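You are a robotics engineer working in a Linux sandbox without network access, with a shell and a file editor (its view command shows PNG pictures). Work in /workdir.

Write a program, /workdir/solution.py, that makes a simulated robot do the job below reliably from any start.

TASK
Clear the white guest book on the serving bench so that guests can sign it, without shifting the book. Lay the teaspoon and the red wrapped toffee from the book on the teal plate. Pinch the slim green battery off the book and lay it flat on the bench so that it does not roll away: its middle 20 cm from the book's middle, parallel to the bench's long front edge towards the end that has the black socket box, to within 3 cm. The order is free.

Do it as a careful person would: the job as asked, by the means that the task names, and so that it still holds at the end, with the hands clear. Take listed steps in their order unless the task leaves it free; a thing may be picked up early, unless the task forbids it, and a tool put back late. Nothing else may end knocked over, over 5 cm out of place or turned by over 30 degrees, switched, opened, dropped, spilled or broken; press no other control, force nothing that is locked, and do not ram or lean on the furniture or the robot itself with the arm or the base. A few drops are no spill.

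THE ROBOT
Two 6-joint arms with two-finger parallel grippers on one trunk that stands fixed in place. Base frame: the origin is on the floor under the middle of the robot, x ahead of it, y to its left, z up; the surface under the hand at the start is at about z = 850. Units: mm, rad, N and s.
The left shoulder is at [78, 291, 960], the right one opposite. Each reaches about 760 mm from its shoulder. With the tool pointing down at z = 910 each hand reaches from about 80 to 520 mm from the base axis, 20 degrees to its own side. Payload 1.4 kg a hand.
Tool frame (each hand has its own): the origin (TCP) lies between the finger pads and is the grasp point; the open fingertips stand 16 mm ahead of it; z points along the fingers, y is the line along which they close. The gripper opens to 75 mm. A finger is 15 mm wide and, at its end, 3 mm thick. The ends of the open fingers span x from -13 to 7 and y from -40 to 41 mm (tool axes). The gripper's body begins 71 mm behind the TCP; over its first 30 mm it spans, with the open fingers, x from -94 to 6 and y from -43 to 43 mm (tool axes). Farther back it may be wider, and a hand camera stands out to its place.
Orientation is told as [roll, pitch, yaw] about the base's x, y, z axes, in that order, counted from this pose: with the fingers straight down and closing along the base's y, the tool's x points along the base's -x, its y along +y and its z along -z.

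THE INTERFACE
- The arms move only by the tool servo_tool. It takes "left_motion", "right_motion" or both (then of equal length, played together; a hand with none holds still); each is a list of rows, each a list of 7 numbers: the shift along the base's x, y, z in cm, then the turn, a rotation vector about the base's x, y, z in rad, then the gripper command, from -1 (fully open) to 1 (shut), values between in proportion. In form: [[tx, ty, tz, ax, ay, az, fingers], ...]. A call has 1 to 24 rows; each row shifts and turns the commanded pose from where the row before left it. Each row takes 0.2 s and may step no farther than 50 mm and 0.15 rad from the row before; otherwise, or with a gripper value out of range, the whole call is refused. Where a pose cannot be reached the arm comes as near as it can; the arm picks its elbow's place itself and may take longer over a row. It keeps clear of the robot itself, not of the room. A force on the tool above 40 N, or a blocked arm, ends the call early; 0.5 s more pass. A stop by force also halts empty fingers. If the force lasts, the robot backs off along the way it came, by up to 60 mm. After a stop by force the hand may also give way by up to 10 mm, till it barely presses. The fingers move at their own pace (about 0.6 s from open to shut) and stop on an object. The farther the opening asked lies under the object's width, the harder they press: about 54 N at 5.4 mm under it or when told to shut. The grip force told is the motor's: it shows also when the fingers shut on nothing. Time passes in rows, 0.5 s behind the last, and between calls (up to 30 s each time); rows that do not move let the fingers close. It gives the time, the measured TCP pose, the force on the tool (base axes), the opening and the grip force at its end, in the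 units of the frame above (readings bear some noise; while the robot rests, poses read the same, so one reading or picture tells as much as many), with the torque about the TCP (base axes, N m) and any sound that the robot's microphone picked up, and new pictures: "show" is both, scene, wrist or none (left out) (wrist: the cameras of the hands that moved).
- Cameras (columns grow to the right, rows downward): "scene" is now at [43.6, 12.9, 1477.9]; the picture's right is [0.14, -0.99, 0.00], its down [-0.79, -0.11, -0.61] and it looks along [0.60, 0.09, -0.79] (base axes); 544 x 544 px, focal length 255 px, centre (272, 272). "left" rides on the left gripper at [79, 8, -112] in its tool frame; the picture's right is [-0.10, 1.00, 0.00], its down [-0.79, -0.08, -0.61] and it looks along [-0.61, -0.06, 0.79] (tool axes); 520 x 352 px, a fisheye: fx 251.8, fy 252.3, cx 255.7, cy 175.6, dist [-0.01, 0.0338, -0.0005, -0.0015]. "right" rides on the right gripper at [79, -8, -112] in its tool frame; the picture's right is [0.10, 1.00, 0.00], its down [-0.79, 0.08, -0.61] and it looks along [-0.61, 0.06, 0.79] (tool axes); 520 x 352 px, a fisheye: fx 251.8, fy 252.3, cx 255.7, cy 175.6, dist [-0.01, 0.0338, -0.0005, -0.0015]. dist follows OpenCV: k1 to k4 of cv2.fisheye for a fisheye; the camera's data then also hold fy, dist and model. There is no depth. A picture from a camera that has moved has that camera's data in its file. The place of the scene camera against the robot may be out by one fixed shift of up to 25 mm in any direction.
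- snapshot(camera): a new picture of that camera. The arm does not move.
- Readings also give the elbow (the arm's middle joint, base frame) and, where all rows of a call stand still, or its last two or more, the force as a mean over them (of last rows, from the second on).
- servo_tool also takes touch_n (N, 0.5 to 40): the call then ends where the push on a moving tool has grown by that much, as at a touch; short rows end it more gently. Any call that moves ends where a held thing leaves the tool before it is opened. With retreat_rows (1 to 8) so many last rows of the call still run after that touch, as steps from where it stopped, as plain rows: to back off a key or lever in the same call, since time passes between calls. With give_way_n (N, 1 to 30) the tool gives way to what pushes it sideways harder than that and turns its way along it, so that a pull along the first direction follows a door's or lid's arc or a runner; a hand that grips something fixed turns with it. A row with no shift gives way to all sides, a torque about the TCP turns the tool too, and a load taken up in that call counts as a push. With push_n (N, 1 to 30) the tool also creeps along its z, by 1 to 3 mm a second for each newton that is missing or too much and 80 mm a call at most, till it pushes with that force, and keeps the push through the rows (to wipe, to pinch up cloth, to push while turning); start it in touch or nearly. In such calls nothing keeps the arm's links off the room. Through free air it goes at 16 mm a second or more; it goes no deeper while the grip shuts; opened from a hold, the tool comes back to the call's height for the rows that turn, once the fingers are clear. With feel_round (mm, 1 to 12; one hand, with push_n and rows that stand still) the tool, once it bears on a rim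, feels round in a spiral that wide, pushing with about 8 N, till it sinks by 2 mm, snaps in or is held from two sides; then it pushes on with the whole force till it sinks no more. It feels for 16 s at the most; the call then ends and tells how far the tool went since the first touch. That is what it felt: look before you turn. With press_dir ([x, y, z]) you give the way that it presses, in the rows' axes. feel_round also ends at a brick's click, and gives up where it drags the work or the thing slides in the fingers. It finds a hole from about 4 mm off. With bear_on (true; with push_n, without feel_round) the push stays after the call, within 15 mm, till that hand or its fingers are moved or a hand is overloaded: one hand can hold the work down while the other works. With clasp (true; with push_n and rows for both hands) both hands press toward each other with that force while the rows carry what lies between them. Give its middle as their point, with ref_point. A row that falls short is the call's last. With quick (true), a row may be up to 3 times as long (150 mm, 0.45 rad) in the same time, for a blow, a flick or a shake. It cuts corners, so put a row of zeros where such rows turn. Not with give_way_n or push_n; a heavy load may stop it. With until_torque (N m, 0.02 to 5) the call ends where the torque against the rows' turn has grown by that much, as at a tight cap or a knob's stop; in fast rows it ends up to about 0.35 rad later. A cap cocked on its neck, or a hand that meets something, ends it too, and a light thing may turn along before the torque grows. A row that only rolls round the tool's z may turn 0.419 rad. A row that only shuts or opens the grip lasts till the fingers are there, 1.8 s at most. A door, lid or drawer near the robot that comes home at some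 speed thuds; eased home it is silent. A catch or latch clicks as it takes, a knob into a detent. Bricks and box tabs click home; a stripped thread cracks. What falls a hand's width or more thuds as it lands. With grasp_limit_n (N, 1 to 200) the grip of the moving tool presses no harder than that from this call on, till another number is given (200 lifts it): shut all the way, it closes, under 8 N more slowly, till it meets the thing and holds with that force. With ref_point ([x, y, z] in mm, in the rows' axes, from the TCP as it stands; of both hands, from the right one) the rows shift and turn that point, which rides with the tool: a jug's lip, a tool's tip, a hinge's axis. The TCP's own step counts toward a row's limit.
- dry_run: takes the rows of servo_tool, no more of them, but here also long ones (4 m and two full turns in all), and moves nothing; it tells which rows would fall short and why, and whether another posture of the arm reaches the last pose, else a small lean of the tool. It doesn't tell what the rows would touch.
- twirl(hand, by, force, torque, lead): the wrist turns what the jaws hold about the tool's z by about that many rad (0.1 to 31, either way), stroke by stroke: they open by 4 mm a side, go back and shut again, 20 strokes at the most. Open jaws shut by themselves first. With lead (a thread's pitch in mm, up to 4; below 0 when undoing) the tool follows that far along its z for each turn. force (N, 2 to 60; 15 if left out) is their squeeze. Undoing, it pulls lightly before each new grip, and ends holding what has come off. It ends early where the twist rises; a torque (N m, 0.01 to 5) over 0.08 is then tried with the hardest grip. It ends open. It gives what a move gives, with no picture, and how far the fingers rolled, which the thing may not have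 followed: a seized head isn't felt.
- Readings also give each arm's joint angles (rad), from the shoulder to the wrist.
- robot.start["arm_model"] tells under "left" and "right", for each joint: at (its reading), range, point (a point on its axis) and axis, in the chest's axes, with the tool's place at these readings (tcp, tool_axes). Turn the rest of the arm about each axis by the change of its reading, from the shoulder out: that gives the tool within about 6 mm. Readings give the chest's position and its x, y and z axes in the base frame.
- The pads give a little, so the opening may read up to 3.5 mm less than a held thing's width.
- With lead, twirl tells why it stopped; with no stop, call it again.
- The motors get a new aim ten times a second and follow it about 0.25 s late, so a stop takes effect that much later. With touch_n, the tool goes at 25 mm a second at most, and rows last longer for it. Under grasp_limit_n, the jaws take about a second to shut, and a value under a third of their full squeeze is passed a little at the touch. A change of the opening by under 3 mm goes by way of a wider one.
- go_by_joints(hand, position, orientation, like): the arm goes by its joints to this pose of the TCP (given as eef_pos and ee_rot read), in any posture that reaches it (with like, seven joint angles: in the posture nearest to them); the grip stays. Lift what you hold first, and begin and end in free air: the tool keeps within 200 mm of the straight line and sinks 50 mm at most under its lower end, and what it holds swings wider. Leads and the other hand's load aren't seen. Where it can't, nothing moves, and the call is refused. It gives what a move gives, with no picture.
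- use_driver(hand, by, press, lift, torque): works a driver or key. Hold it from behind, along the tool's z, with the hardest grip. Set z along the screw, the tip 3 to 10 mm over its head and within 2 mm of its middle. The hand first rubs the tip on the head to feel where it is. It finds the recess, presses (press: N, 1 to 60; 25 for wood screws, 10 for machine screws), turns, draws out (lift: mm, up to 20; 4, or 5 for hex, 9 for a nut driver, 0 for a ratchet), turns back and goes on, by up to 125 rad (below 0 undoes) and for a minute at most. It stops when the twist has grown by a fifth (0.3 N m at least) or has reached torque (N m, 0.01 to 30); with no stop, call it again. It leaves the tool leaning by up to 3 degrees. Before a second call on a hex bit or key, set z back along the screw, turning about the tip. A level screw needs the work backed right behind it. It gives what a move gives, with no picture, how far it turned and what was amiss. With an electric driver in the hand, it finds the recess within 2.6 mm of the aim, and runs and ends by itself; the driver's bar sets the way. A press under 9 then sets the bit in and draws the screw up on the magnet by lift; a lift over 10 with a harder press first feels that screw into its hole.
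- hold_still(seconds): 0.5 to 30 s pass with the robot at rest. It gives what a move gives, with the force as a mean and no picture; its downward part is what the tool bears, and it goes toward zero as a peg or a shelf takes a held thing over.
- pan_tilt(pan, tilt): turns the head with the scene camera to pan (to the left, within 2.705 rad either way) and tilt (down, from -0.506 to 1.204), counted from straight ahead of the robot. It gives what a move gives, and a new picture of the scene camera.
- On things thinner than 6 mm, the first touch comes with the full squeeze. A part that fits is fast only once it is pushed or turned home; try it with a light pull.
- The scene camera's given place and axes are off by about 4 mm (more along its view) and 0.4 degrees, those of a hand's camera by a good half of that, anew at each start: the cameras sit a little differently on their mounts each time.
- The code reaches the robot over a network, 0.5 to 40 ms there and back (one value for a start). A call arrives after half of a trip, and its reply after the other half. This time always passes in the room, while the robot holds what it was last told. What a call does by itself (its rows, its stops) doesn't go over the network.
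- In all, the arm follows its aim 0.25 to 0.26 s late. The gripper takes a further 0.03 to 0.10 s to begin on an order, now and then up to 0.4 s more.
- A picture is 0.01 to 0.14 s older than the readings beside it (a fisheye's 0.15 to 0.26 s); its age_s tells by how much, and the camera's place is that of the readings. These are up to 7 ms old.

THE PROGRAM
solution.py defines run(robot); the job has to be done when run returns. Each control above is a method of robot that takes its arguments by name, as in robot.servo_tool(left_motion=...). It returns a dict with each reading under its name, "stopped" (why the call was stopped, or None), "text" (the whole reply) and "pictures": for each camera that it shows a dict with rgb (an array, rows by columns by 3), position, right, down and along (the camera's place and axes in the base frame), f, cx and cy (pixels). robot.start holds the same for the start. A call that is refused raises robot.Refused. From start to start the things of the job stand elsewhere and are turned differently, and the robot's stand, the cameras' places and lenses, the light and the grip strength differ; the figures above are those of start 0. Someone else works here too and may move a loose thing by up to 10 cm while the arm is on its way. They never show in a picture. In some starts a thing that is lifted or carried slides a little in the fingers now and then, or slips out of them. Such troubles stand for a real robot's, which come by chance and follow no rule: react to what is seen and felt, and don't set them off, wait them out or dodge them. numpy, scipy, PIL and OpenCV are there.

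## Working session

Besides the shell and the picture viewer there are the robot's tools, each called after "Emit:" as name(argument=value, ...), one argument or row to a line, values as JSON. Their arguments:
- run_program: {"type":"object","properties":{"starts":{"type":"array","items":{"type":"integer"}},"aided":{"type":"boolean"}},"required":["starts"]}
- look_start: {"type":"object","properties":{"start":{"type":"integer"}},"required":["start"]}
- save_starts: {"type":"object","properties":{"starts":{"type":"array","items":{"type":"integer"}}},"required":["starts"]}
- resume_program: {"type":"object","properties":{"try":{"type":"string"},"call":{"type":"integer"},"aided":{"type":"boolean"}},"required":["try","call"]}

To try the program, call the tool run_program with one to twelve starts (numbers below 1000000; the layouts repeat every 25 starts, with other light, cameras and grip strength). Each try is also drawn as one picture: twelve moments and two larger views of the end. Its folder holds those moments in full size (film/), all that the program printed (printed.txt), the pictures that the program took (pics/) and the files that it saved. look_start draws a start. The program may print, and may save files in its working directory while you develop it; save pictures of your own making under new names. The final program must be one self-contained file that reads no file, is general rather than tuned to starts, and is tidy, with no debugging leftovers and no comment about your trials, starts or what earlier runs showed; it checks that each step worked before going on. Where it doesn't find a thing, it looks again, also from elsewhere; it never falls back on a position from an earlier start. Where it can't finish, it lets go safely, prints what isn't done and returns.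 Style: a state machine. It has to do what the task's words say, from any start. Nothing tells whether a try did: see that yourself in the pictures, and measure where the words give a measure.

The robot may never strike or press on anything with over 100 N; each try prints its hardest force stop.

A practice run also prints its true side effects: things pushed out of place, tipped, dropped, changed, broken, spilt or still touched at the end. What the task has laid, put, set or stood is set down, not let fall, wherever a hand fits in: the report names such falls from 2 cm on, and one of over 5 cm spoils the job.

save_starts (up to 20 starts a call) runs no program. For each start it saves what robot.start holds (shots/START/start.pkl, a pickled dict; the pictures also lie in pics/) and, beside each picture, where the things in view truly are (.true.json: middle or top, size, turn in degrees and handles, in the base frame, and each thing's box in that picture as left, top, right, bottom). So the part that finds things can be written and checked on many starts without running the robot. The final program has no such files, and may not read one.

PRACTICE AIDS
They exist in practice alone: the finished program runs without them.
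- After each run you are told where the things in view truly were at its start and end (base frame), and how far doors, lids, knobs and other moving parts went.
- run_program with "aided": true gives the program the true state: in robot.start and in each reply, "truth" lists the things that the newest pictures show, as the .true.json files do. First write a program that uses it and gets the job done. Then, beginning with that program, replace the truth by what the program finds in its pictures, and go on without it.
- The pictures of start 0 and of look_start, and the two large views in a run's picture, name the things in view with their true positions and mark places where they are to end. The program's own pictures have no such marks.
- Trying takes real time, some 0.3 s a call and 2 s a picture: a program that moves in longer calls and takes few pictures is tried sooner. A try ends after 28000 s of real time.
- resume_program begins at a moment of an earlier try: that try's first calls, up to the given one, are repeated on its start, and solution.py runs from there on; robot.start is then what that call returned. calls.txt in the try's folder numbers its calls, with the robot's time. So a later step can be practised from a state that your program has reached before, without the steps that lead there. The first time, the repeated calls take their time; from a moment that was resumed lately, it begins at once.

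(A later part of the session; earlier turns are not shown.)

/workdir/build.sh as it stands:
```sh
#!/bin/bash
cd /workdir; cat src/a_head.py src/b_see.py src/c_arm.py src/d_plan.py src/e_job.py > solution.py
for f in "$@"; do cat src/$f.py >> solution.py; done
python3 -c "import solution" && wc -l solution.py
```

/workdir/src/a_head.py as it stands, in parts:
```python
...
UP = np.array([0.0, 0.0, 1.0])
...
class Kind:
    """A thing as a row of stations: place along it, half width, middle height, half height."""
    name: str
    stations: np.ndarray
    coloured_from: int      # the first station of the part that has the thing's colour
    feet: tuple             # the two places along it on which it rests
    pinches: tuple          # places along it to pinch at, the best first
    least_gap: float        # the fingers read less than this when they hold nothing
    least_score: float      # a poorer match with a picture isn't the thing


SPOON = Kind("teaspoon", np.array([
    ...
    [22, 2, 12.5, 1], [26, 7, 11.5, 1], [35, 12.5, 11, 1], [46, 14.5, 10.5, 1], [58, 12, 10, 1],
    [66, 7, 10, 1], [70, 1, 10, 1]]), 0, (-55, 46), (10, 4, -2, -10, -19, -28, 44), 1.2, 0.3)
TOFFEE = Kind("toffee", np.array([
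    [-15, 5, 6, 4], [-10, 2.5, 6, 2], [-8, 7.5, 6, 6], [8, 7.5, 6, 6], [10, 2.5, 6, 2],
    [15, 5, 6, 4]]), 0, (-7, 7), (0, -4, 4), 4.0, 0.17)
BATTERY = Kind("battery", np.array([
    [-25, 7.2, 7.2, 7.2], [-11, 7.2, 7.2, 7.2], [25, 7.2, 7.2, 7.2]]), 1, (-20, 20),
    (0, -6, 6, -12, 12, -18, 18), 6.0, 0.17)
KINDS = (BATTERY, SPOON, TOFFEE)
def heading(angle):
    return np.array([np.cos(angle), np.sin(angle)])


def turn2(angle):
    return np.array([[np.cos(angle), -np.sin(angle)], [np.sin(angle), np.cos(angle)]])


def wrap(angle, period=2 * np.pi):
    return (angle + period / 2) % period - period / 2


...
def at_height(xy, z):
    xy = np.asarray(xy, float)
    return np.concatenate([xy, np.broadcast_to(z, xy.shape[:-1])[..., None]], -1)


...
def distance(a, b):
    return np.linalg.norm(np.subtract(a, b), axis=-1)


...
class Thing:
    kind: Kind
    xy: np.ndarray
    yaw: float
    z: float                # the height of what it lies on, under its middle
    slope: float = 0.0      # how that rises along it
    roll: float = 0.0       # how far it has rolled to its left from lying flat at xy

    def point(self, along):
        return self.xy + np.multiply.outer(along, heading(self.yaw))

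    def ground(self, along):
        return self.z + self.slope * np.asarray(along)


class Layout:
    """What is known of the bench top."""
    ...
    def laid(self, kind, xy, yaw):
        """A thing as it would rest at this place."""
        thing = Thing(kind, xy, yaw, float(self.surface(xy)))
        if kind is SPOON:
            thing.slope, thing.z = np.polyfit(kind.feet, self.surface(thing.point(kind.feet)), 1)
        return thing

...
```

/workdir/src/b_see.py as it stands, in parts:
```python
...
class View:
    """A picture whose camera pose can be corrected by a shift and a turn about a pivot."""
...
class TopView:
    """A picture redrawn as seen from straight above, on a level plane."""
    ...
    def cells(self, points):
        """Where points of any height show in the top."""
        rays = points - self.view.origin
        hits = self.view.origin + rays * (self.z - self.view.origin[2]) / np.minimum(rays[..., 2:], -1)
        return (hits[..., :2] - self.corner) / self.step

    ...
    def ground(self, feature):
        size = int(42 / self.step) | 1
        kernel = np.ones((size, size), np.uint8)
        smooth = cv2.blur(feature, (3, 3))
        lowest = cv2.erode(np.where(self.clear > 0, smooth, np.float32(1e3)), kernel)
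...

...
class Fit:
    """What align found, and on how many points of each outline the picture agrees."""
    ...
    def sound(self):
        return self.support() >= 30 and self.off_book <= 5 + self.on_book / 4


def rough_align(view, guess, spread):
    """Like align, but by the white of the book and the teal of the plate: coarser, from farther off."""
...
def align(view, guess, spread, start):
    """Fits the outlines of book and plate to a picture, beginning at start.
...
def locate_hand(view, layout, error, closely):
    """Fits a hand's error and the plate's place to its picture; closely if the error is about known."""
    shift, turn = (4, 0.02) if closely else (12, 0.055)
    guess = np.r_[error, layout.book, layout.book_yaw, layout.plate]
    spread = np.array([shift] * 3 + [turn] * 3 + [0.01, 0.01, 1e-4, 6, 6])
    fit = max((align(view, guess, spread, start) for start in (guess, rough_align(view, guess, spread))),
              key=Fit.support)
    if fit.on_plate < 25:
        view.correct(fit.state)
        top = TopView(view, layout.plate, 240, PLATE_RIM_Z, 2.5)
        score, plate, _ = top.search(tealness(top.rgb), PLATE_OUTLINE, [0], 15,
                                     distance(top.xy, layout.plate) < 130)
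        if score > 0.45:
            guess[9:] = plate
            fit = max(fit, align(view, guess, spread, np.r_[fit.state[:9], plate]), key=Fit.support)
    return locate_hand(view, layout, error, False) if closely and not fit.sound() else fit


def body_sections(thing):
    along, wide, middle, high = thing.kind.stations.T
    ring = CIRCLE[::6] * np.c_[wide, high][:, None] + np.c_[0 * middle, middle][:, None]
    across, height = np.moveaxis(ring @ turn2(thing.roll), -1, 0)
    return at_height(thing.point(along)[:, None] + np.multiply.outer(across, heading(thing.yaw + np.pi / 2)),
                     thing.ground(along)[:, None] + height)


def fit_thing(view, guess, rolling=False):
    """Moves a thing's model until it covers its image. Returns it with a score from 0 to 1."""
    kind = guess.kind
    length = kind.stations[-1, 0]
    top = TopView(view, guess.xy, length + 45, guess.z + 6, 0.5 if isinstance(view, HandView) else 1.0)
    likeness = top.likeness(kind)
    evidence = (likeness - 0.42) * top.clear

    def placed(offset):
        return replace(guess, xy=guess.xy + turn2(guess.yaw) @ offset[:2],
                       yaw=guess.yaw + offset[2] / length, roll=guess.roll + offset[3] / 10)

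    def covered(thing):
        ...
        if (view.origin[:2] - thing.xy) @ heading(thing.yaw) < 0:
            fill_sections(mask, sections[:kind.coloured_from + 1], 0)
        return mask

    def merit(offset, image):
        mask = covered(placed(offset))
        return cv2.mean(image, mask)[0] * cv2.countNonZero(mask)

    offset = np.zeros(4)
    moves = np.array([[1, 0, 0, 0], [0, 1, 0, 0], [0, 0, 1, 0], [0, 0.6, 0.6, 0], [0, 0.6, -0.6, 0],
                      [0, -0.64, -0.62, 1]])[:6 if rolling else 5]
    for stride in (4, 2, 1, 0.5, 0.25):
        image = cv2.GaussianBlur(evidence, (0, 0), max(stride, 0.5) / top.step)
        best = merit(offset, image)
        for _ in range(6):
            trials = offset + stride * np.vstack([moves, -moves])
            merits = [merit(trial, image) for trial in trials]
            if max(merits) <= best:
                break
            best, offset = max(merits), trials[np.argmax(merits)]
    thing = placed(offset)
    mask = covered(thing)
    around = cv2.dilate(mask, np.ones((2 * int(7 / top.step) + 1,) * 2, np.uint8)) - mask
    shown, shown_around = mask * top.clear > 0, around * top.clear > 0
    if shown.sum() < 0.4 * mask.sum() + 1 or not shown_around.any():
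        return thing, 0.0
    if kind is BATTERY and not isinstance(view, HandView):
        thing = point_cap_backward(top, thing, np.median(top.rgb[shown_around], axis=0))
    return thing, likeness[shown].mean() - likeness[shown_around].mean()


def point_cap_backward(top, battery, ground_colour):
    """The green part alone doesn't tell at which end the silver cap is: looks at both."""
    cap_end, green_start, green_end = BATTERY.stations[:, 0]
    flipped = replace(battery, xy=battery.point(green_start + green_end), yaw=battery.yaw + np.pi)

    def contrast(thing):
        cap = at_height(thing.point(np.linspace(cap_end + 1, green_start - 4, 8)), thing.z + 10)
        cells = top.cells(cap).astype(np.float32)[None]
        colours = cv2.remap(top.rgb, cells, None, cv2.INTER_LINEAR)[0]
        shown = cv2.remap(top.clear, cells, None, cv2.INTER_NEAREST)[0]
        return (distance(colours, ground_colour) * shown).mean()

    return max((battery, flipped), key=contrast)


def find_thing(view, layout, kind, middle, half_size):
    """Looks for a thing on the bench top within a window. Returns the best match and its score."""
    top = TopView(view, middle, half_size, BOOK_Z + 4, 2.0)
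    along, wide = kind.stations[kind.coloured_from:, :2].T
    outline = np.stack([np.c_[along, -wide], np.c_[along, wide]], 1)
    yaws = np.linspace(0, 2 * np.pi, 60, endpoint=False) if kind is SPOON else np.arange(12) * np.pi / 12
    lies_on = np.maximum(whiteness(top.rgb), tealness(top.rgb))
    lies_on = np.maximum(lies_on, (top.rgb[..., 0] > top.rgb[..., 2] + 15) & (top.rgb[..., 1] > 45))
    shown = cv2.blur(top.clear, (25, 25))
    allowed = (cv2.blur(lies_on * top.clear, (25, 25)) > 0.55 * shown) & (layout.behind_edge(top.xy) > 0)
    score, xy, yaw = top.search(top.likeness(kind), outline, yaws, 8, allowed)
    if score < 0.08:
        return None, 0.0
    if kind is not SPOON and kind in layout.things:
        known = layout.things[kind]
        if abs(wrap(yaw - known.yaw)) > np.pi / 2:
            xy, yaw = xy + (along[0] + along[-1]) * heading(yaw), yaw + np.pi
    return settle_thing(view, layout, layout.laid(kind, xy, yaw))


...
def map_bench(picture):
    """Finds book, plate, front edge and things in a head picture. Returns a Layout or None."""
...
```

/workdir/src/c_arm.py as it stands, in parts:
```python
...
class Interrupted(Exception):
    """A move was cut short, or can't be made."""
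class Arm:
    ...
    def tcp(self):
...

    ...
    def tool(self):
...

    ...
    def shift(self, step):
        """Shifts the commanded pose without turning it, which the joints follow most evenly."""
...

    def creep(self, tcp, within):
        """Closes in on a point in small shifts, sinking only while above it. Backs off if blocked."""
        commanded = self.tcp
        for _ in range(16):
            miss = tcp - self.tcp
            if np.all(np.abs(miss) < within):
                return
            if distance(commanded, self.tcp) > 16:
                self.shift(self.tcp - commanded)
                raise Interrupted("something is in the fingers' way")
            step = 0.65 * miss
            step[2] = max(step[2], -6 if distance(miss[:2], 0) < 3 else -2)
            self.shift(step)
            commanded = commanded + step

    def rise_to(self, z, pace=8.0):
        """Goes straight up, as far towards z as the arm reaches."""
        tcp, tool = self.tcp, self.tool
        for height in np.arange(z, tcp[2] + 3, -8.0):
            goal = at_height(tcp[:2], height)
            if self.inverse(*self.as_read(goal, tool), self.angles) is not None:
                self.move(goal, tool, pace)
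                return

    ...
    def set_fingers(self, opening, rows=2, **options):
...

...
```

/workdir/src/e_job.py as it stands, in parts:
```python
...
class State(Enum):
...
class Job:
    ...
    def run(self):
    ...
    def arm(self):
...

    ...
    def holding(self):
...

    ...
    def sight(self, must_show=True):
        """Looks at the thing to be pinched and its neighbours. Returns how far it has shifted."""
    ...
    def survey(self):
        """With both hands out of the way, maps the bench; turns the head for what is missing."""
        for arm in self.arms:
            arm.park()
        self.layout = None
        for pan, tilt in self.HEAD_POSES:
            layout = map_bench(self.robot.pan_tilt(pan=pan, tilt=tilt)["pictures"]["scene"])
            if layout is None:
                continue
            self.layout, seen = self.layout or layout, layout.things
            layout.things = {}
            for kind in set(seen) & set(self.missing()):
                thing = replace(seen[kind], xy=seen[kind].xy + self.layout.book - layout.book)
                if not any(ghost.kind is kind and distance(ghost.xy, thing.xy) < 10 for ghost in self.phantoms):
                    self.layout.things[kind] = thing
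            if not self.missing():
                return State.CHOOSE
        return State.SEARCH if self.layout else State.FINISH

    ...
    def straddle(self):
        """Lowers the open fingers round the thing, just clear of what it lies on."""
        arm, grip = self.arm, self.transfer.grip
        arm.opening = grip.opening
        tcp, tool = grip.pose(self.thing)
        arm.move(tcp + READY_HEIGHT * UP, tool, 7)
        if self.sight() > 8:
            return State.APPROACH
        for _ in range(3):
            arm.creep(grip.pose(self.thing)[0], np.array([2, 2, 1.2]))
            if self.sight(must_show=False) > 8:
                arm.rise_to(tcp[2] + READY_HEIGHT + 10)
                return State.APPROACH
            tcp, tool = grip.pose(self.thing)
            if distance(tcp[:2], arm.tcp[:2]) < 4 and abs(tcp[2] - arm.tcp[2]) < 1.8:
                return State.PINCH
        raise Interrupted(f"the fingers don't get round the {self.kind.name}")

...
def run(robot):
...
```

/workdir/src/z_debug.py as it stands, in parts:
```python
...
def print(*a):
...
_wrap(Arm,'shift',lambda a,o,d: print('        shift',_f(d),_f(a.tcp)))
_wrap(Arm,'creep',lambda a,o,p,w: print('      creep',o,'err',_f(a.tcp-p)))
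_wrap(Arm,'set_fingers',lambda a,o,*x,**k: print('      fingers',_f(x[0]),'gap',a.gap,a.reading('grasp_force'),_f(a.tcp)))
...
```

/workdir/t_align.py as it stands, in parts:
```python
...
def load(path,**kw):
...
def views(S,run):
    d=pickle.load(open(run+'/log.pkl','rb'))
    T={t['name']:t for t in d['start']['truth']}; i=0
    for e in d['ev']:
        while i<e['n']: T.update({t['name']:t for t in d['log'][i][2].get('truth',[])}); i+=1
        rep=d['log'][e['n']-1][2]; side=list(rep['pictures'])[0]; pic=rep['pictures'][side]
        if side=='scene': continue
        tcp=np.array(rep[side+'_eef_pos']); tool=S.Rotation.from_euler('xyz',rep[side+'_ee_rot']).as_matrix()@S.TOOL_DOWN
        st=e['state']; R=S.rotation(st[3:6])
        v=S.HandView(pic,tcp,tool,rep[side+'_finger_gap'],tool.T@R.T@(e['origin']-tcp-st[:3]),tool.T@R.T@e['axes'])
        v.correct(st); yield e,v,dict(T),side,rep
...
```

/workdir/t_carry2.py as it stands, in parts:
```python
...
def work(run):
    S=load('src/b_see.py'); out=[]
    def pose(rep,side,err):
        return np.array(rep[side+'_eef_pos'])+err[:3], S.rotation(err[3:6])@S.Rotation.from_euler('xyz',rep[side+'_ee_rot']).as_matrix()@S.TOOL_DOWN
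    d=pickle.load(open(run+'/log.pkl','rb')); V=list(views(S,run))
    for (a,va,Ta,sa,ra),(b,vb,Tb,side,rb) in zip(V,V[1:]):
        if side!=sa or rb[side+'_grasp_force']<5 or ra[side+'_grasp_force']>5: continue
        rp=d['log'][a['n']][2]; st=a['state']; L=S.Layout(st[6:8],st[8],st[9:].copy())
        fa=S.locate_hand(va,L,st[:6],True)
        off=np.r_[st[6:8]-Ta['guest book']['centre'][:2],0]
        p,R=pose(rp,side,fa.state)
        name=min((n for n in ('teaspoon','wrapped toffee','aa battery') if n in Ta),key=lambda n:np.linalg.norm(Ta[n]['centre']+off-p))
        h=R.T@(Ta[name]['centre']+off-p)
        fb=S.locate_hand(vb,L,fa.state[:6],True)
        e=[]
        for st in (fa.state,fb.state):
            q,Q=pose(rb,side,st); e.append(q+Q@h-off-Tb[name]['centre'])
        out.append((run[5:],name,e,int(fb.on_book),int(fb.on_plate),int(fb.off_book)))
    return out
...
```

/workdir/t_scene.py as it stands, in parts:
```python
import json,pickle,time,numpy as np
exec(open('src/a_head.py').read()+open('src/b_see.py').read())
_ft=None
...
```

View /workdir/pics/ov.png

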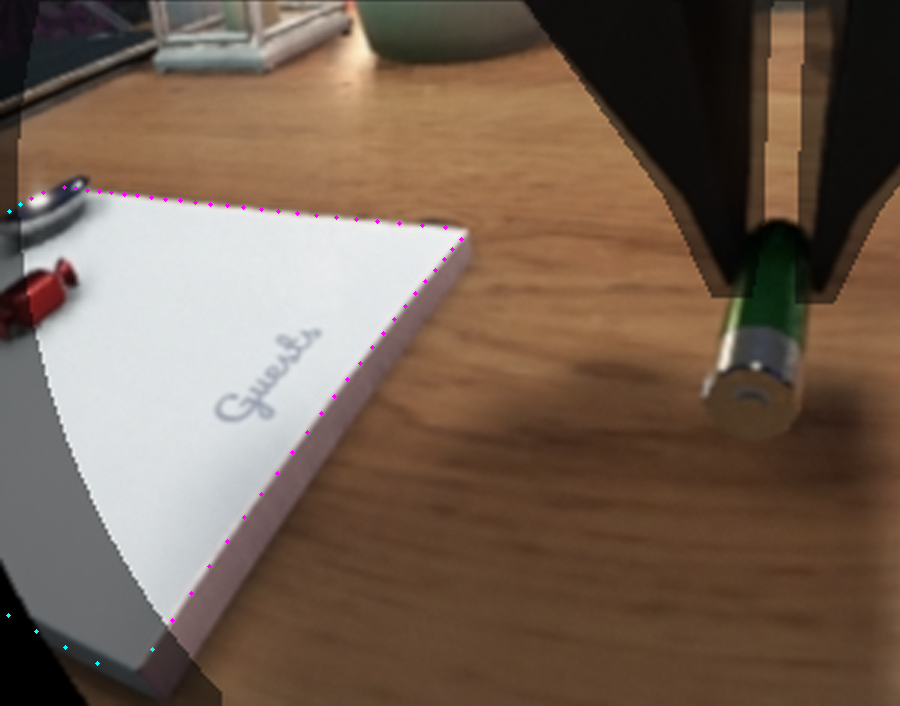

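```bash
cd /workdir && python3 - <<'EOF'
s=open('src/b_see.py').read()
s=s.replace('''    fit = max((align(view, guess, spread, start) for start in (guess, rough_align(view, guess, spread))),
              key=Fit.support)
''','''    fit = align(view, guess, spread, rough_align(view, guess, spread))
''')
open('src/b_see.py','w').write(s)
EOF
OMP_NUM_THREADS=1 OPENBLAS_NUM_THREADS=1 timeout 550 python3 t_carry2.py 015,016,017_start1,017_start3,017_start6,017_start8 2>&1 | cut -c1-150 | tail -18
cat > t_plate.py <<'EOF'
import sys,glob,numpy as np
from multiprocessing import Pool
from t_align import load,views
def work(run):
    S=load('src/b_see.py'); out=[]; rng=np.random.default_rng(len(run)+sum(map(ord,run)))
    for e,v,T,side,rep in list(views(S,run))[::3]:
        st=e['state']; L=S.Layout(st[6:8],st[8],st[9:].copy())
        f0=S.locate_hand(v,L,st[:6],True)
        d=S.heading(rng.uniform(0,6.3))*rng.uniform(20,100); L.plate=L.plate+d
        known=rng.random()<.5
        f=S.locate_hand(v,L,st[:6]+rng.normal(size=6)*[4,4,2,.02,.02,.02]*(1 if known else 2),known)
        out.append((run[5:],e['n'],known,d.round(),(f.state-f0.state)[:3].round(1),(f.state-f0.state)[9:].round(1),int(f0.on_book),int(f0.on_plate),int(f.on_book),int(f.on_plate),bool(f.sound())))
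    return out
if __name__=='__main__':
    with Pool(2) as p: res=sum(p.map(work,[r for p in sys.argv[1].split(',') for r in sorted(glob.glob(f'runs/{p}*'))]),[])
    print(len(res))
    for r in res:
        if np.abs(r[4]).max()>2.5 or (r[7]>=22 and np.abs(r[5]).max()>4) or not r[-1]: print(*r)
EOF
OMP_NUM_THREADS=1 OPENBLAS_NUM_THREADS=1 timeout 400 python3 t_plate.py 015,016,017_start1,017_start3,017_start6,017_start8 2>&1 | cut -c1-150 | head -50
```

```text
015_start0 aa battery [ 1.1 -1.2 -1.6] [-0.1 -0.2 -1.4] (52, 0, 4)
015_start1 aa battery [ 1.5 -4.6 -0.7] [ 0.9 -0.2 -1. ] (56, 0, 6)
015_start18 aa battery [-1.2  4.9  0.4] [-1.5  2.5 -0.1] (53, 0, 5)
016_start2 aa battery [ 0.5 -1.7 -2. ] [-0.1  1.9 -1.8] (50, 0, 6)
016_start4 aa battery [ 1.  -6.4  0.1] [-0.5 -1.6 -0. ] (57, 0, 9)
016_start5 aa battery [ 1.3 -2.1  0.3] [0.2 1.8 0.2] (52, 0, 7)
016_start7 aa battery [-0.8  0.7 -1.2] [ 1.   1.9 -1.1] (53, 0, 5)
017_start10 aa battery [ 1.1 -3.4 -2.5] [ 3.5  1.6 -1.7] (48, 0, 1)
017_start11 aa battery [ 3.1 -8.9 -4. ] [ 0.6  0.4 -3.2] (54, 0, 6)
017_start12 aa battery [ 0.2 -1.  -2.2] [-1.2  0.7 -1.1] (55, 0, 6)
017_start13 aa battery [ 1.3 -4.9 -1.6] [ 0.6  1.3 -2. ] (53, 0, 7)
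017_start3 aa battery [ 2.5 -3.1 -1.2] [ 1.2 -0.1 -0. ] (51, 0, 5)
017_start6 aa battery [ 2.5 -3.  -0.7] [ 2.3  1.5 -0.4] (49, 0, 6)
017_start8 aa battery [-3.2  2.  -1.7] [-0.3 -1.6 -0.1] (50, 0, 5)
teaspoon 16 old [ 0.4  2.1 -1.1] [0.8 2.5 1. ] new [ 0.2 -1.1 -0.6] [1.2 0.8 0.7]
wrapped toffee 16 old [ 0.2  1.8 -1.2] [1.8 4.  1. ] new [-0.1 -0.7 -0.9] [1.3 1.1 0.9]
aa battery 14 old [ 0.8 -2.3 -1.3] [1.6 3.3 1.2] new [ 0.5  0.7 -1. ] [1.3 1.3 0.9]
121
015_start0 8 False [58. 13.] [ 0.2 -0.7 -0.9] [ 39.4 -11. ] 68 32 67 8 True
015_start1 6 True [31. 60.] [ 0.4 -1.  -1.2] [4.4 8.9] 77 24 77 17 True
015_start1 98 False [59. 27.] [ 3.7  0.3 -0. ] [3.1 0.5] 42 43 42 43 True
015_start18 15 False [ 40. -72.] [ 0.1 -0.1 -0.1] [ 52.2 -70.1] 70 27 70 8 True
016_start3 8 False [56. 65.] [ 1.8 -7.6 -9. ] [29.2 52.5] 60 18 47 9 True
016_start3 23 True [86. 27.] [ 5.2 -1.7 -1.8] [65.1 12.1] 47 25 42 16 True
016_start3 65 False [76. -5.] [ 0.5 -0.9 -0.6] [ 53.2 -11.9] 48 23 50 15 True
016_start4 52 True [-74. -63.] [-0.6 -0.6  1.1] [-74.7 -62.8] 60 23 61 0 True
016_start5 127 False [-11.  51.] [-0.2 -1.1  0.2] [ 6.4 56.9] 83 26 83 8 True
016_start6 8 True [-57.  72.] [ 0.2 -0.4 -0.5] [-57.3  71.7] 69 22 70 0 True
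016_start6 179 True [-60. -49.] [-0.  -0.6  0.1] [-60.6 -35.2] 74 23 74 2 True
017_start10 62 False [75. 62.] [-1.9 -3.4  7.1] [38.5 46. ] 62 31 59 12 True
017_start3 117 True [-80. -50.] [-0.1 -0.6  0.2] [-80.6 -49.9] 83 23 83 1 True
017_start6 8 True [-61.  15.] [ 0.2 -0.6 -0.6] [-61.   14.7] 73 24 73 0 True
017_start8 6 False [-74. -27.] [ 0.2 -0.4 -0.7] [-65.7 -30.4] 59 27 59 1 True
017_start8 19 False [65. 53.] [-0.  -0.1 -0.1] [61.3 57.5] 53 22 53 14 True
017_start8 106 False [-9. 95.] [-0.1 -1.1  0.3] [ 3.2 80.1] 82 28 82 5 True
```

```bash
cd /workdir && grep -n -m1 STRADDLE runs/017_start3/trace.txt && sed -n '/STRADDLE/,/RECOVER/p' runs/017_start3/trace.txt | head -48 | cut -c1-130; grep -n "def pinch" -A16 src/e_job.py
```

```text
15:[19.2 #8] STRADDLE
[19.2 #8] STRADDLE
      move [520.0, 15.0, 904.0] err [-1.3, 0.2, -3.7] [-0.2, 0.2, 0.1] elbow 0.87
    look 10 [1.5, 9.9, -2.0] [-2.2, 0.8, 2.5] plate [-58.8, 237.6] 75 19 
    sight bat [523.6, 2.5] -1.9 z861 s0.59 (true [525.0, 2.0, 868.0] 0 tilt 0) | tof [524.7, 77.1] 1.7 z861 s0.80 (true [525.0, 77
        shift [1.2, 0.4, -6.0] [519.3, 15.0, 897.1]
        shift [0.2, 0.1, -6.0] [519.2, 14.7, 890.1]
        shift [0.2, 0.3, -5.4] [519.0, 14.7, 885.8]
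        shift [0.4, 0.3, -2.6] [520.2, 15.3, 885.7]
        shift [-0.4, -0.1, -2.5] [520.6, 15.7, 883.7]
        shift [-0.7, -0.4, -1.2] [519.8, 15.1, 879.8]
        shift [-0.1, 0.0, 1.3] [519.8, 15.0, 879.9]
        shift [-0.1, 0.1, 1.3] [519.7, 15.1, 879.8]
        shift [-0.1, 0.0, 1.3] [519.7, 15.1, 880.3]
        shift [-0.1, 0.0, 1.0] [519.3, 13.9, 879.8]
        shift [0.2, 0.8, 1.3] [519.8, 14.5, 882.3]
      creep None err [0.2, -0.6, 0.5]
    look 22 [2.0, 9.7, -2.1] [-2.1, 0.7, 2.4] plate [-58.8, 237.6] 66 16 
    sight bat [522.8, 3.6] -0.1 z861 s0.46 (true [525.0, 4.0, 868.0] 0 tilt 13) | tof [525.0, 77.1] 1.7 z861 s0.79 (true [525.0, 7
[35.4 #22] PINCH
        shift [0.0, 1.0, 0.0] [520.2, 14.6, 883.3]
    look 24 [2.0, 9.2, -2.0] [-2.1, 0.8, 2.3] plate [-58.8, 237.6] 66 16 
    sight bat [522.8, 3.6] -0.1 z861 s0.47 (true [525.0, 4.0, 868.0] 0 tilt 13) | tof [525.0, 77.0] 1.7 z861 s0.80 (true [525.0, 7
        shift [0.0, 1.0, 0.0] [521.8, 15.5, 888.4]
    look 26 [1.8, 9.4, -1.6] [-2.3, 0.8, 2.3] plate [-58.8, 237.6] 73 17 
    sight bat [522.8, 3.6] -0.1 z861 s0.52 (true [525.0, 4.0, 868.0] 0 tilt 13) | tof [525.0, 77.2] 1.3 z861 s0.81 (true [525.0, 7
      fingers 0.0 gap 0.1 6.1 [523.1, 17.4, 893.7]
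pinch: the fingers missed the battery
[45.5 #27] RECOVER
[66.3 #35] STRADDLE
      move [520.0, 16.0, 904.0] err [-0.7, -1.7, -4.5] [-0.4, 0.4, -0.3] elbow 0.84
    look 37 [3.1, 7.9, -1.8] [-2.2, 0.9, 2.1] plate [-58.9, 237.7] 71 16 
    sight bat [522.9, 4.2] -2.1 z861 s0.56 (true [525.0, 4.0, 868.0] 0 tilt 13) | tof [525.0, 77.1] 1.7 z861 s0.81 (true [525.0, 7
        shift [-0.9, 2.3, -2.0] [519.6, 14.6, 899.0]
        shift [-0.3, 1.4, -6.0] [521.6, 17.4, 898.9]
        shift [-1.6, -0.4, -6.0] [519.1, 16.4, 888.2]
        shift [-0.0, 0.2, -4.2] [517.7, 17.0, 883.6]
        shift [0.9, -0.1, -1.2] [518.0, 17.0, 883.6]
        shift [0.7, -0.1, -1.2] [519.0, 17.6, 883.7]
        shift [0.1, -0.5, -1.3] [518.7, 17.7, 880.2]
        shift [0.3, -0.6, 1.0] [519.0, 17.2, 880.1]
        shift [0.1, -0.3, 1.1] [519.3, 17.3, 880.3]
        shift [-0.1, -0.3, 1.0] [519.7, 16.8, 880.6]
      creep None err [0.6, 0.0, -1.2]
    look 48 [2.0, 8.4, -1.9] [-2.2, 0.8, 2.2] plate [-58.9, 237.7] 66 16 
    sight bat [523.1, 3.7] 0.1 z861 s0.44 (true [525.0, 4.0, 868.0] 0 tilt 13) | tof [524.7, 77.3] 2.3 z861 s0.78 (true [525.0, 77
[80.7 #48] PINCH
      fingers 0.0 gap 13.4 21.5 [517.2, 16.4, 884.6]
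[85.1 #49] CARRY
188:    def pinch(self):
189-        """Centres the fingers, so that closing doesn't push the thing, and shuts them."""
190-        arm, along = self.arm, self.transfer.grip.along
191-        for _ in range(10):
192-            thing, line = self.thing, arm.tool[:, 1]
193-            off_centre = (at_height(thing.point(along), thing.ground(along) + 7) - arm.tcp) @ line
194-            if abs(off_centre) < (0.4 if self.kind is SPOON else 1.2):
195-                break
196-            arm.shift(np.clip(off_centre, -1, 1) * line)
197-            self.sight(must_show=False)
198-        self.held_at = arm.tool.T @ (at_height(thing.xy, thing.ground(self.kind.feet).min()) - arm.tcp)
199-        self.laid.discard(self.kind)
200-        arm.set_fingers(0, 6, grasp_limit_n=self.GRIP_FORCE)
201-        if not self.holding():
202-            raise Interrupted(f"the fingers missed the {self.kind.name}")
203-        return State.CARRY
204-
```

```bash
cd /workdir && python3 - <<'EOF'
a=open('src/a_head.py').read()
a=a.replace('''    least_score: float      # a poorer match with a picture isn't the thing
''','''    least_score: float      # a poorer match with a picture isn't the thing
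    leeway: float           # how far the closing fingers may push it aside
''')
a=a.replace("(10, 4, -2, -10, -19, -28, 44), 1.2, 0.3)","(10, 4, -2, -10, -19, -28, 44), 1.2, 0.3, 0.4)")
a=a.replace("(0, -4, 4), 4.0, 0.17)","(0, -4, 4), 4.0, 0.17, 2.2)")
a=a.replace("-18, 18), 6.0, 0.17)","-18, 18), 6.0, 0.17, 2.2)")
a=a.replace("    roll: float = 0.0       # how far it has rolled to its left from lying flat at xy\n","")
open('src/a_head.py','w').write(a)

s=open('src/b_see.py').read()
s=s.replace("np.moveaxis(ring @ turn2(thing.roll), -1, 0)","np.moveaxis(ring, -1, 0)")
s=s.replace("def fit_thing(view, guess, rolling=False):","def fit_thing(view, guess):")
s=s.replace('''        return replace(guess, xy=guess.xy + turn2(guess.yaw) @ offset[:2],
                       yaw=guess.yaw + offset[2] / length, roll=guess.roll + offset[3] / 10)
''','''        return replace(guess, xy=guess.xy + turn2(guess.yaw) @ offset[:2], yaw=guess.yaw + offset[2] / length)
''')
s=s.replace('''    offset = np.zeros(4)
    moves = np.array([[1, 0, 0, 0], [0, 1, 0, 0], [0, 0, 1, 0], [0, 0.6, 0.6, 0], [0, 0.6, -0.6, 0],
                      [0, -0.64, -0.62, 1]])[:6 if rolling else 5]
''','''    offset, moves = np.zeros(3), np.vstack([np.eye(3), [[0, 0.6, 0.6], [0, 0.6, -0.6]]])
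''')
open('src/b_see.py','w').write(s)

c=open('src/c_arm.py').read()
old=c[c.index("    def creep("):c.index("    def rise_to(")]
new='''    def near(self, tcp, sideways):
        """Whether the hand is at a point; a little low will do, as small rises come late."""
        return distance(self.tcp[:2], tcp[:2]) < sideways and -2.4 < self.tcp[2] - tcp[2] < 1.8

    def creep(self, tcp):
        """Closes in on a point in small shifts, sinking only while above it. Backs off if blocked."""
        commanded = self.tcp
        for _ in range(16):
            if self.near(tcp, 2.5):
                return
            if distance(commanded, self.tcp) > 16:
                self.shift(self.tcp - commanded)
                raise Interrupted("something is in the fingers' way")
            miss = tcp - self.tcp
            step = 0.65 * miss
            step[2] = np.clip(step[2], -6 if distance(miss[:2], 0) < 3 else -2, max(miss[2] - 1.5, 0))
            self.shift(step)
            commanded = commanded + step

'''
c=c.replace(old,new)
open('src/c_arm.py','w').write(c)

j=open('src/e_job.py').read()
j=j.replace("arm.creep(grip.pose(self.thing)[0], np.array([2, 2, 1.2]))","arm.creep(grip.pose(self.thing)[0])")
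j=j.replace('''            tcp, tool = grip.pose(self.thing)
            if distance(tcp[:2], arm.tcp[:2]) < 4 and abs(tcp[2] - arm.tcp[2]) < 1.8:
                return State.PINCH
''','''            if arm.near(grip.pose(self.thing)[0], 4):
                return State.PINCH
''')
old=j[j.index("        arm, along = self.arm, self.transfer.grip.along"):j.index("        if not self.holding():\n            raise Interrupted(f\"the fingers missed")]
new='''        arm, grip = self.arm, self.transfer.grip
        for _ in range(12):
            thing, line = self.thing, arm.tool[:, 1]
            off_centre = (at_height(thing.point(grip.along), thing.ground(grip.along) + 7) - arm.tcp) @ line
            too_high = arm.tcp[2] - grip.pose(thing)[0][2]
            if abs(off_centre) < self.kind.leeway and too_high < 2.2:
                break
            arm.shift(np.clip(off_centre, -1, 1) * line - np.clip(too_high - 1, 0, 1.5) * UP)
            self.sight(must_show=False)
        before = arm.tcp
        self.held_at = arm.tool.T @ (at_height(thing.xy, thing.ground(self.kind.feet).min()) - before)
        self.laid.discard(self.kind)
        arm.set_fingers(0, 6, grasp_limit_n=self.GRIP_FORCE)
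        self.held_at -= arm.tool.T @ (arm.tcp - before) / 2
'''
j=j.replace(old,new)
open('src/e_job.py','w').write(j)
z=open('src/z_debug.py').read()
z=z.replace("lambda a,o,p,w: print('      creep'","lambda a,o,p: print('      creep'")
open('src/z_debug.py','w').write(z)
EOF
./build.sh z_debug; cat t_scene.py | head -40; ls shots | wc -l
```

```text
1340 solution.py
import json,pickle,time,numpy as np
exec(open('src/a_head.py').read()+open('src/b_see.py').read())
_ft=None
N={'teaspoon':'teaspoon','toffee':'wrapped toffee','battery':'aa battery'}
_ft=fit_thing
def fit_thing(view,guess,*a,**k):
    t,s=_ft(view,guess,*a,**k); t.score=s; return t,s
for i in range(40):
    s=pickle.load(open(f'shots/{i}/start.pkl','rb'))
    T={t['name']:t for c in ('scene','left','right') for t in json.load(open(f'shots/{i}/pics/000_{c}.true.json'))['things']}
    t0=time.time();L=map_bench(s['pictures']['scene'])
    if L is None: print(i,None); continue
    d=L.book-T['guest book']['centre'][:2]
    print(i,f'{time.time()-t0:.1f}s',d.round(0),np.degrees(L.book_yaw).round(1),'pl',(L.plate-d-T['side plate']['centre'][:2]).round(0),'edge',np.degrees(L.edge_yaw).round(1),round(L.edge_offset-d[0]-T['serving bench left end']['top'][0]),
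      *[f"{k.name[:3]} {(t.xy-d-T[N[k.name]]['centre'][:2]).round(0)} {np.degrees(wrap(t.yaw)):.0f} {t.score:.2f}" for k,t in L.things.items() if N[k.name] in T])
40
```

```bash
cd /workdir && cat > t_cap.py <<'EOF'
import sys,glob,pickle,numpy as np,cv2
from multiprocessing import Pool
from t_align import load,views
def measures(S,view,bat):
    top=S.TopView(view,bat.xy,70,bat.z+6,.5 if isinstance(view,S.HandView) else 1.)
    flipped=S.replace(bat,xy=bat.point(14),yaw=bat.yaw+np.pi)
    def col(th,al,side,h):
        p=S.at_height(th.point(al)+side*S.heading(th.yaw+np.pi/2),th.z+h); c=top.cells(p).astype(np.float32)[None]
        return cv2.remap(top.rgb,c,None,1)[0],cv2.remap(top.clear,c,None,0)[0]
    out=[]
    for th in (bat,flipped):
        al=np.linspace(-24,-15,8)
        mid=[col(th,al,s,h) for s,h in ((0,10),(-4,9),(4,9))]; l,cl=col(th,al,-14,6); r,cr=col(th,al,14,6)
        g=np.median(np.vstack([col(th,np.linspace(-25,25,20),s,6)[0] for s in (-13,13)]),axis=0)
        m0=(S.distance(mid[0][0],g)*mid[0][1]).mean()
        m1=np.mean([(np.minimum(S.distance(c,l),S.distance(c,r))*k).mean() for c,k in mid])
        out.append((m0,m1))
    return np.array(out)
def work(run):
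    S=load('src/b_see.py'); out=[]
    d=pickle.load(open(run+'/log.pkl','rb')); T={t['name']:t for t in d['start']['truth']}
    for i,(n,k,r) in enumerate(d['log']):
        T.update({t['name']:t for t in r.get('truth',[])})
        if n=='pan_tilt':
            L=S.map_bench(r['pictures']['scene'])
            if L is None or S.BATTERY not in L.things: continue
            b=L.things[S.BATTERY]; t=T['aa battery']; off=L.book-T['guest book']['centre'][:2]
            ok=abs(S.wrap(b.yaw-np.radians(t['yaw'])))<1.5
            if not ok: b=S.replace(b,xy=b.point(14),yaw=b.yaw+np.pi)
            v=S.View(r['pictures']['scene']); top=S.TopView(v,(520,0),(300,600),S.BOOK_Z,3.)
            g=np.r_[np.zeros(6),L.book,L.book_yaw,L.plate]; S.align(v,g,np.array([0.01,0.01,12,0.004,0.004,0.0001,.01,.01,.001,.01,.01]),g)
            out.append(('head',run[5:],i+1,b.z,ok,(b.xy-off-t['centre'][:2]).round(),measures(S,v,b)))
    for e,v,T,side,rep in views(S,run):
        t=T['aa battery']; off=e['state'][6:8]-T['guest book']['centre'][:2]; xy=t['centre'][:2]+off
        if t['centre'][2] not in (868,857) or S.distance(rep[side+'_eef_pos'][:2],xy)>40 or rep[side+'_finger_gap']<20: continue
        b=S.Thing(S.BATTERY,xy,np.radians(t['yaw']),t['centre'][2]-7.); b,sc=S.fit_thing(v,b)
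        out.append(('hand',run[5:],e['n'],rep[side+'_eef_pos'][2],True,(b.xy-xy).round(),measures(S,v,b)))
    return out
if __name__=='__main__':
    with Pool(2) as p: res=sum(p.map(work,[r for p in sys.argv[1].split(',') for r in sorted(glob.glob(f'runs/{p}*'))]),[])
    for kind in ('head','hand'):
        R=[r for r in res if r[0]==kind]; M=np.array([r[-1] for r in R])
        print(kind,len(R),'wrong now',sum(not r[4] for r in R),'wrong by measure',(M[:,0]<M[:,1]).sum(0),'ratio pct',np.percentile(M[:,0]/M[:,1],[0,5,20,50],axis=0).T.round(2).tolist())
        for r in R:
            if not r[4] or r[-1][0,1]<1.2*r[-1][1,1]: print('  ',*r[1:-1],r[-1].T.round().tolist())
EOF
OMP_NUM_THREADS=1 OPENBLAS_NUM_THREADS=1 timeout 550 python3 t_cap.py 015,016,017_start1,017_start3,017_start6,017_start8 2>&1 | cut -c1-170 | head -50
```

```text
head 125 wrong now 30 wrong by measure [30  2] ratio pct [[0.43, 0.54, 0.87, 2.13], [0.95, 1.26, 1.41, 1.9]]
   016_start3 27 861.0 False [-2. -0.] [[93.0, 170.0], [95.0, 70.0]]
   016_start3 36 861.0 False [-2. -0.] [[92.0, 168.0], [94.0, 72.0]]
   016_start3 37 861.0 False [-2.  1.] [[150.0, 211.0], [110.0, 79.0]]
   016_start3 38 861.0 False [-3. -1.] [[147.0, 221.0], [133.0, 82.0]]
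   016_start3 39 861.0 False [-2. -0.] [[121.0, 156.0], [112.0, 56.0]]
   016_start3 69 861.0 False [-2. -1.] [[104.0, 193.0], [100.0, 79.0]]
   016_start3 70 861.0 False [-3. -1.] [[90.0, 173.0], [94.0, 81.0]]
   016_start3 71 861.0 False [-2. -1.] [[91.0, 203.0], [124.0, 77.0]]
   016_start3 72 861.0 False [-3. -1.] [[109.0, 154.0], [98.0, 79.0]]
   016_start3 90 861.0 False [-2.  0.] [[135.0, 192.0], [142.0, 92.0]]
   016_start3 91 861.0 False [-3. -1.] [[89.0, 181.0], [96.0, 80.0]]
   016_start3 92 861.0 False [-3. -0.] [[160.0, 213.0], [118.0, 84.0]]
   016_start3 93 861.0 False [-2. -1.] [[134.0, 146.0], [114.0, 60.0]]
   016_start3 111 861.0 False [-2. -1.] [[96.0, 198.0], [109.0, 85.0]]
   016_start3 112 861.0 False [-2. -1.] [[139.0, 171.0], [104.0, 68.0]]
   016_start3 113 861.0 False [-2. -1.] [[128.0, 195.0], [92.0, 52.0]]
   016_start3 114 861.0 False [-2. -0.] [[107.0, 157.0], [95.0, 63.0]]
   016_start3 139 861.0 False [-3. -1.] [[147.0, 202.0], [125.0, 86.0]]
   016_start3 140 861.0 False [-3. -1.] [[105.0, 162.0], [98.0, 67.0]]
   016_start3 141 861.0 False [-3. -1.] [[158.0, 216.0], [120.0, 79.0]]
   016_start3 142 861.0 False [-2. -0.] [[134.0, 175.0], [107.0, 63.0]]
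   016_start3 187 861.0 False [-3. -1.] [[112.0, 167.0], [122.0, 65.0]]
   016_start3 188 861.0 False [-3. -1.] [[129.0, 130.0], [121.0, 66.0]]
   016_start3 189 861.0 False [-2. -1.] [[120.0, 200.0], [95.0, 65.0]]
   016_start3 190 861.0 False [-2. -0.] [[130.0, 147.0], [105.0, 56.0]]
   016_start3 224 861.0 False [-3.  0.] [[91.0, 215.0], [104.0, 106.0]]
   016_start3 225 861.0 False [-2. -1.] [[74.0, 169.0], [96.0, 55.0]]
   016_start3 226 861.0 False [-3. -1.] [[147.0, 219.0], [104.0, 76.0]]
   016_start3 227 861.0 False [-2. -1.] [[155.0, 170.0], [118.0, 61.0]]
   016_start6 47 861.0 True [-5.  1.] [[111.0, 109.0], [83.0, 87.0]]
   017_start8 3 861.0 False [-2. -1.] [[72.0, 75.0], [97.0, 50.0]]
hand 101 wrong now 0 wrong by measure [93 93] ratio pct [[0.05, 0.15, 0.26, 0.4], [0.11, 0.17, 0.2, 0.42]]
   015_start0 8 922.8 True [-2.  0.] [[144.0, 123.0], [84.0, 109.0]]
   015_start0 10 900.9 True [-2.  1.] [[149.0, 177.0], [62.0, 125.0]]
   015_start0 16 880.3 True [-2.  0.] [[34.0, 200.0], [27.0, 162.0]]
   015_start0 18 880.2 True [-2.  0.] [[45.0, 222.0], [32.0, 178.0]]
   015_start0 20 881.8 True [-2.  0.] [[32.0, 195.0], [28.0, 163.0]]
   015_start1 6 919.7 True [-1.  0.] [[155.0, 125.0], [81.0, 106.0]]
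   015_start1 8 904.8 True [-2.  1.] [[106.0, 153.0], [94.0, 145.0]]
   015_start1 13 882.8 True [-2.  0.] [[38.0, 152.0], [39.0, 171.0]]
   015_start18 6 920.9 True [-2.  0.] [[142.0, 112.0], [62.0, 98.0]]
   015_start18 8 894.3 True [-2.  0.] [[51.0, 130.0], [56.0, 101.0]]
   015_start18 13 874.9 True [-2.  0.] [[32.0, 104.0], [34.0, 124.0]]
   015_start18 15 874.4 True [-2.  0.] [[36.0, 116.0], [31.0, 113.0]]
   016_start2 10 920.8 True [-1. -0.] [[127.0, 88.0], [73.0, 62.0]]
   016_start2 12 900.4 True [-2.  0.] [[52.0, 108.0], [55.0, 97.0]]
   016_start2 18 882.3 True [-2.  0.] [[28.0, 109.0], [36.0, 104.0]]
   016_start2 20 882.3 True [-2.  0.] [[32.0, 124.0], [41.0, 117.0]]
   016_start3 10 918.9 True [-2. -1.] [[96.0, 199.0], [57.0, 84.0]]
```

```bash
cd /workdir && python3 - <<'EOF'
s=open('src/b_see.py').read()
old=s[s.index("def point_cap_backward("):s.index("def find_thing(")]
new='''def point_cap_backward(top, battery):
    """The green part alone doesn't tell at which end the silver cap is: looks at both."""
    cap_end, green_start, green_end = BATTERY.stations[:, 0]
    flipped = replace(battery, xy=battery.point(green_start + green_end), yaw=battery.yaw + np.pi)

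    def contrast(thing):
        cap, left = thing.point(np.linspace(cap_end + 1, green_start - 4, 8)), heading(thing.yaw + np.pi / 2)
        lines = np.array([at_height(cap + aside * left, thing.z + height)
                          for aside, height in ((-14, 6), (14, 6), (-4, 9), (0, 10), (4, 9))])
        colours = cv2.remap(top.rgb, top.cells(lines).astype(np.float32), None, cv2.INTER_LINEAR)
        return distance(colours[:2, None], colours[2:]).min(0).mean()

    return max((battery, flipped), key=contrast)


'''
s=s.replace(old,new).replace("point_cap_backward(top, thing, np.median(top.rgb[shown_around], axis=0))","point_cap_backward(top, thing)")
open('src/b_see.py','w').write(s)
EOF
./build.sh z_debug; OMP_NUM_THREADS=1 timeout 500 python3 t_scene.py | cut -c1-150
```

```text
1340 solution.py
0 None
1 1.4s [ -9. -12.] 0.4 pl [-1.  0.] edge 0.5 -141 bat [2. 0.] -1 0.58 tea [0. 0.] -0 0.70 tof [ 1. -0.] -3 0.57
2 1.7s [ 5. 12.] 0.2 pl [ 0. -1.] edge 0.5 -139 bat [4. 1.] 0 0.44 tea [ 0. -0.] 0 0.64 tof [ 0. -0.] 3 0.45
3 1.4s [ 0. 13.] 0.0 pl [ 0. -0.] edge 0.5 -139 bat [ 3. -0.] 1 0.53 tea [ 1. -0.] 0 0.61 tof [1. 0.] 3 0.56
4 1.8s [-15. -12.] -0.2 pl [ 1. -1.] edge 0.0 -140 bat [1. 0.] -0 0.49 tea [0. 0.] -0 0.61 tof [0. 0.] 1 0.42
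5 1.7s [-3. 15.] 0.1 pl [ 0. -1.] edge 0.5 -139 bat [ 3. -0.] 0 0.46 tea [ 1. -0.] 0 0.64 tof [ 1. -1.] -4 0.45
6 None
7 1.6s [ 4. 19.] 0.6 pl [-1. -1.] edge 0.5 -140 bat [2. 1.] 0 0.52 tea [1. 0.] 0 0.71 tof [ 1. -0.] 1 0.55
8 1.3s [ -6. -12.] 0.4 pl [-0. -0.] edge 0.5 -140 tea [1. 0.] -0 0.64 tof [ 1. -0.] -2 0.54
9 1.5s [-1.  1.] -0.1 pl [ 1. -1.] edge 0.0 -140 bat [1. 1.] -1 0.35 tea [0. 0.] 0 0.63 tof [ 1. -0.] 180 0.33
10 1.3s [ 8. -5.] 0.6 pl [-2. -1.] edge 0.5 -140 bat [ 1. -0.] 0 0.44 tea [-0. -0.] 1 0.67 tof [0. 0.] 0 0.38
11 None
12 None
13 None
14 None
15 None
16 1.5s [ -4. -13.] 0.1 pl [ 0. -0.] edge 0.0 -140 bat [2. 0.] 0 0.47 tea [1. 0.] -0 0.72 tof [ 2. -1.] -179 0.41
17 1.9s [ 7. -0.] -0.3 pl [ 3. -1.] edge -0.5 -140 bat [4. 0.] -1 0.35 tea [ 1. -1.] -1 0.58 tof [ 1. -1.] 177 0.39
18 1.6s [14. -7.] -0.5 pl [1. 0.] edge 0.0 -140 bat [-3.  0.] 0 0.66 tea [0. 0.] -1 0.68 tof [ 0. -0.] -1 0.59
19 None
20 1.4s [-8. 11.] -0.1 pl [ 3. -0.] edge -0.5 -140 bat [-4. -0.] -1 0.60 tea [ 1. -1.] -0 0.71 tof [ 1. -0.] 1 0.44
21 1.6s [ 8. -4.] -0.6 pl [2. 0.] edge 0.0 -139 bat [1. 0.] 0 0.51 tea [ 1. -0.] -0 0.68 tof [ 1. -1.] -2 0.56
22 1.7s [3. 9.] 0.3 pl [-1. -1.] edge 0.5 -141 bat [2. 1.] -0 0.46 tea [-1. -0.] -0 0.63 tof [-1. -0.] -180 0.38
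23 1.7s [-0. 11.] 0.5 pl [-0. -1.] edge 0.5 -141 bat [ 0. -1.] -1 0.35 tea [-0. -1.] -0 0.61 tof [ 1. -1.] 179 0.36
24 1.7s [10. 15.] 0.0 pl [-1. -0.] edge 0.0 -141 bat [ 58. 137.] 87 0.18 tea [-1.  0.] 0 0.64 tof [-0. -0.] 8 0.39
25 None
26 1.8s [-3.  7.] 0.0 pl [ 1. -1.] edge 0.0 -140 bat [1. 0.] -5 0.34 tea [-1. -0.] 0 0.59 tof [1. 0.] -8 0.31
27 None
28 1.5s [-11.  -7.] 0.1 pl [ 0. -1.] edge 0.5 -139 bat [-4. -1.] 7 0.39 tea [ 0. -0.] -0 0.59 tof [ 2. -0.] -11 0.23
29 1.7s [  3. -14.] -0.0 pl [-1.  0.] edge 0.0 -141 bat [ 3. -1.] -0 0.60 tea [ 0. -0.] -1 0.71 tof [ 0. -0.] 0 0.52
30 1.5s [ 5. -6.] -0.2 pl [ 2. -1.] edge 0.0 -139 bat [2. 0.] -1 0.38 tea [ 1. -0.] 0 0.65
31 None
32 None
33 None
34 1.4s [ 6. -4.] 0.4 pl [-1. -2.] edge 0.5 -141 bat [3. 0.] -1 0.23 tea [-1. -0.] 0 0.53 tof [-1. -0.] -180 0.29
35 1.5s [-16.  -3.] -0.0 pl [ 1. -1.] edge 0.0 -139 bat [2. 0.] 0 0.44 tea [-0. -0.] -0 0.61 tof [-1.  0.] 176 0.39
36 1.3s [ 11. -11.] -0.5 pl [ 3. -1.] edge -0.5 -140 bat [-1.  1.] 0 0.35 tea [ 1. -1.] -0 0.56 tof [ 2. -0.] -175 0.28
37 1.5s [-7. -5.] -0.1 pl [ 1. -1.] edge 0.0 -139 bat [1. 0.] 0 0.46 tea [ 0. -1.] -1 0.57 tof [-1. -0.] -179 0.40
38 None
39 1.6s [ 8. -4.] -0.5 pl [ 1. -1.] edge 0.0 -140 bat [ 1. -3.] 9 0.33 tea [ 0. -1.] -1 0.57 tof [ 2. -1.] 2 0.34
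```

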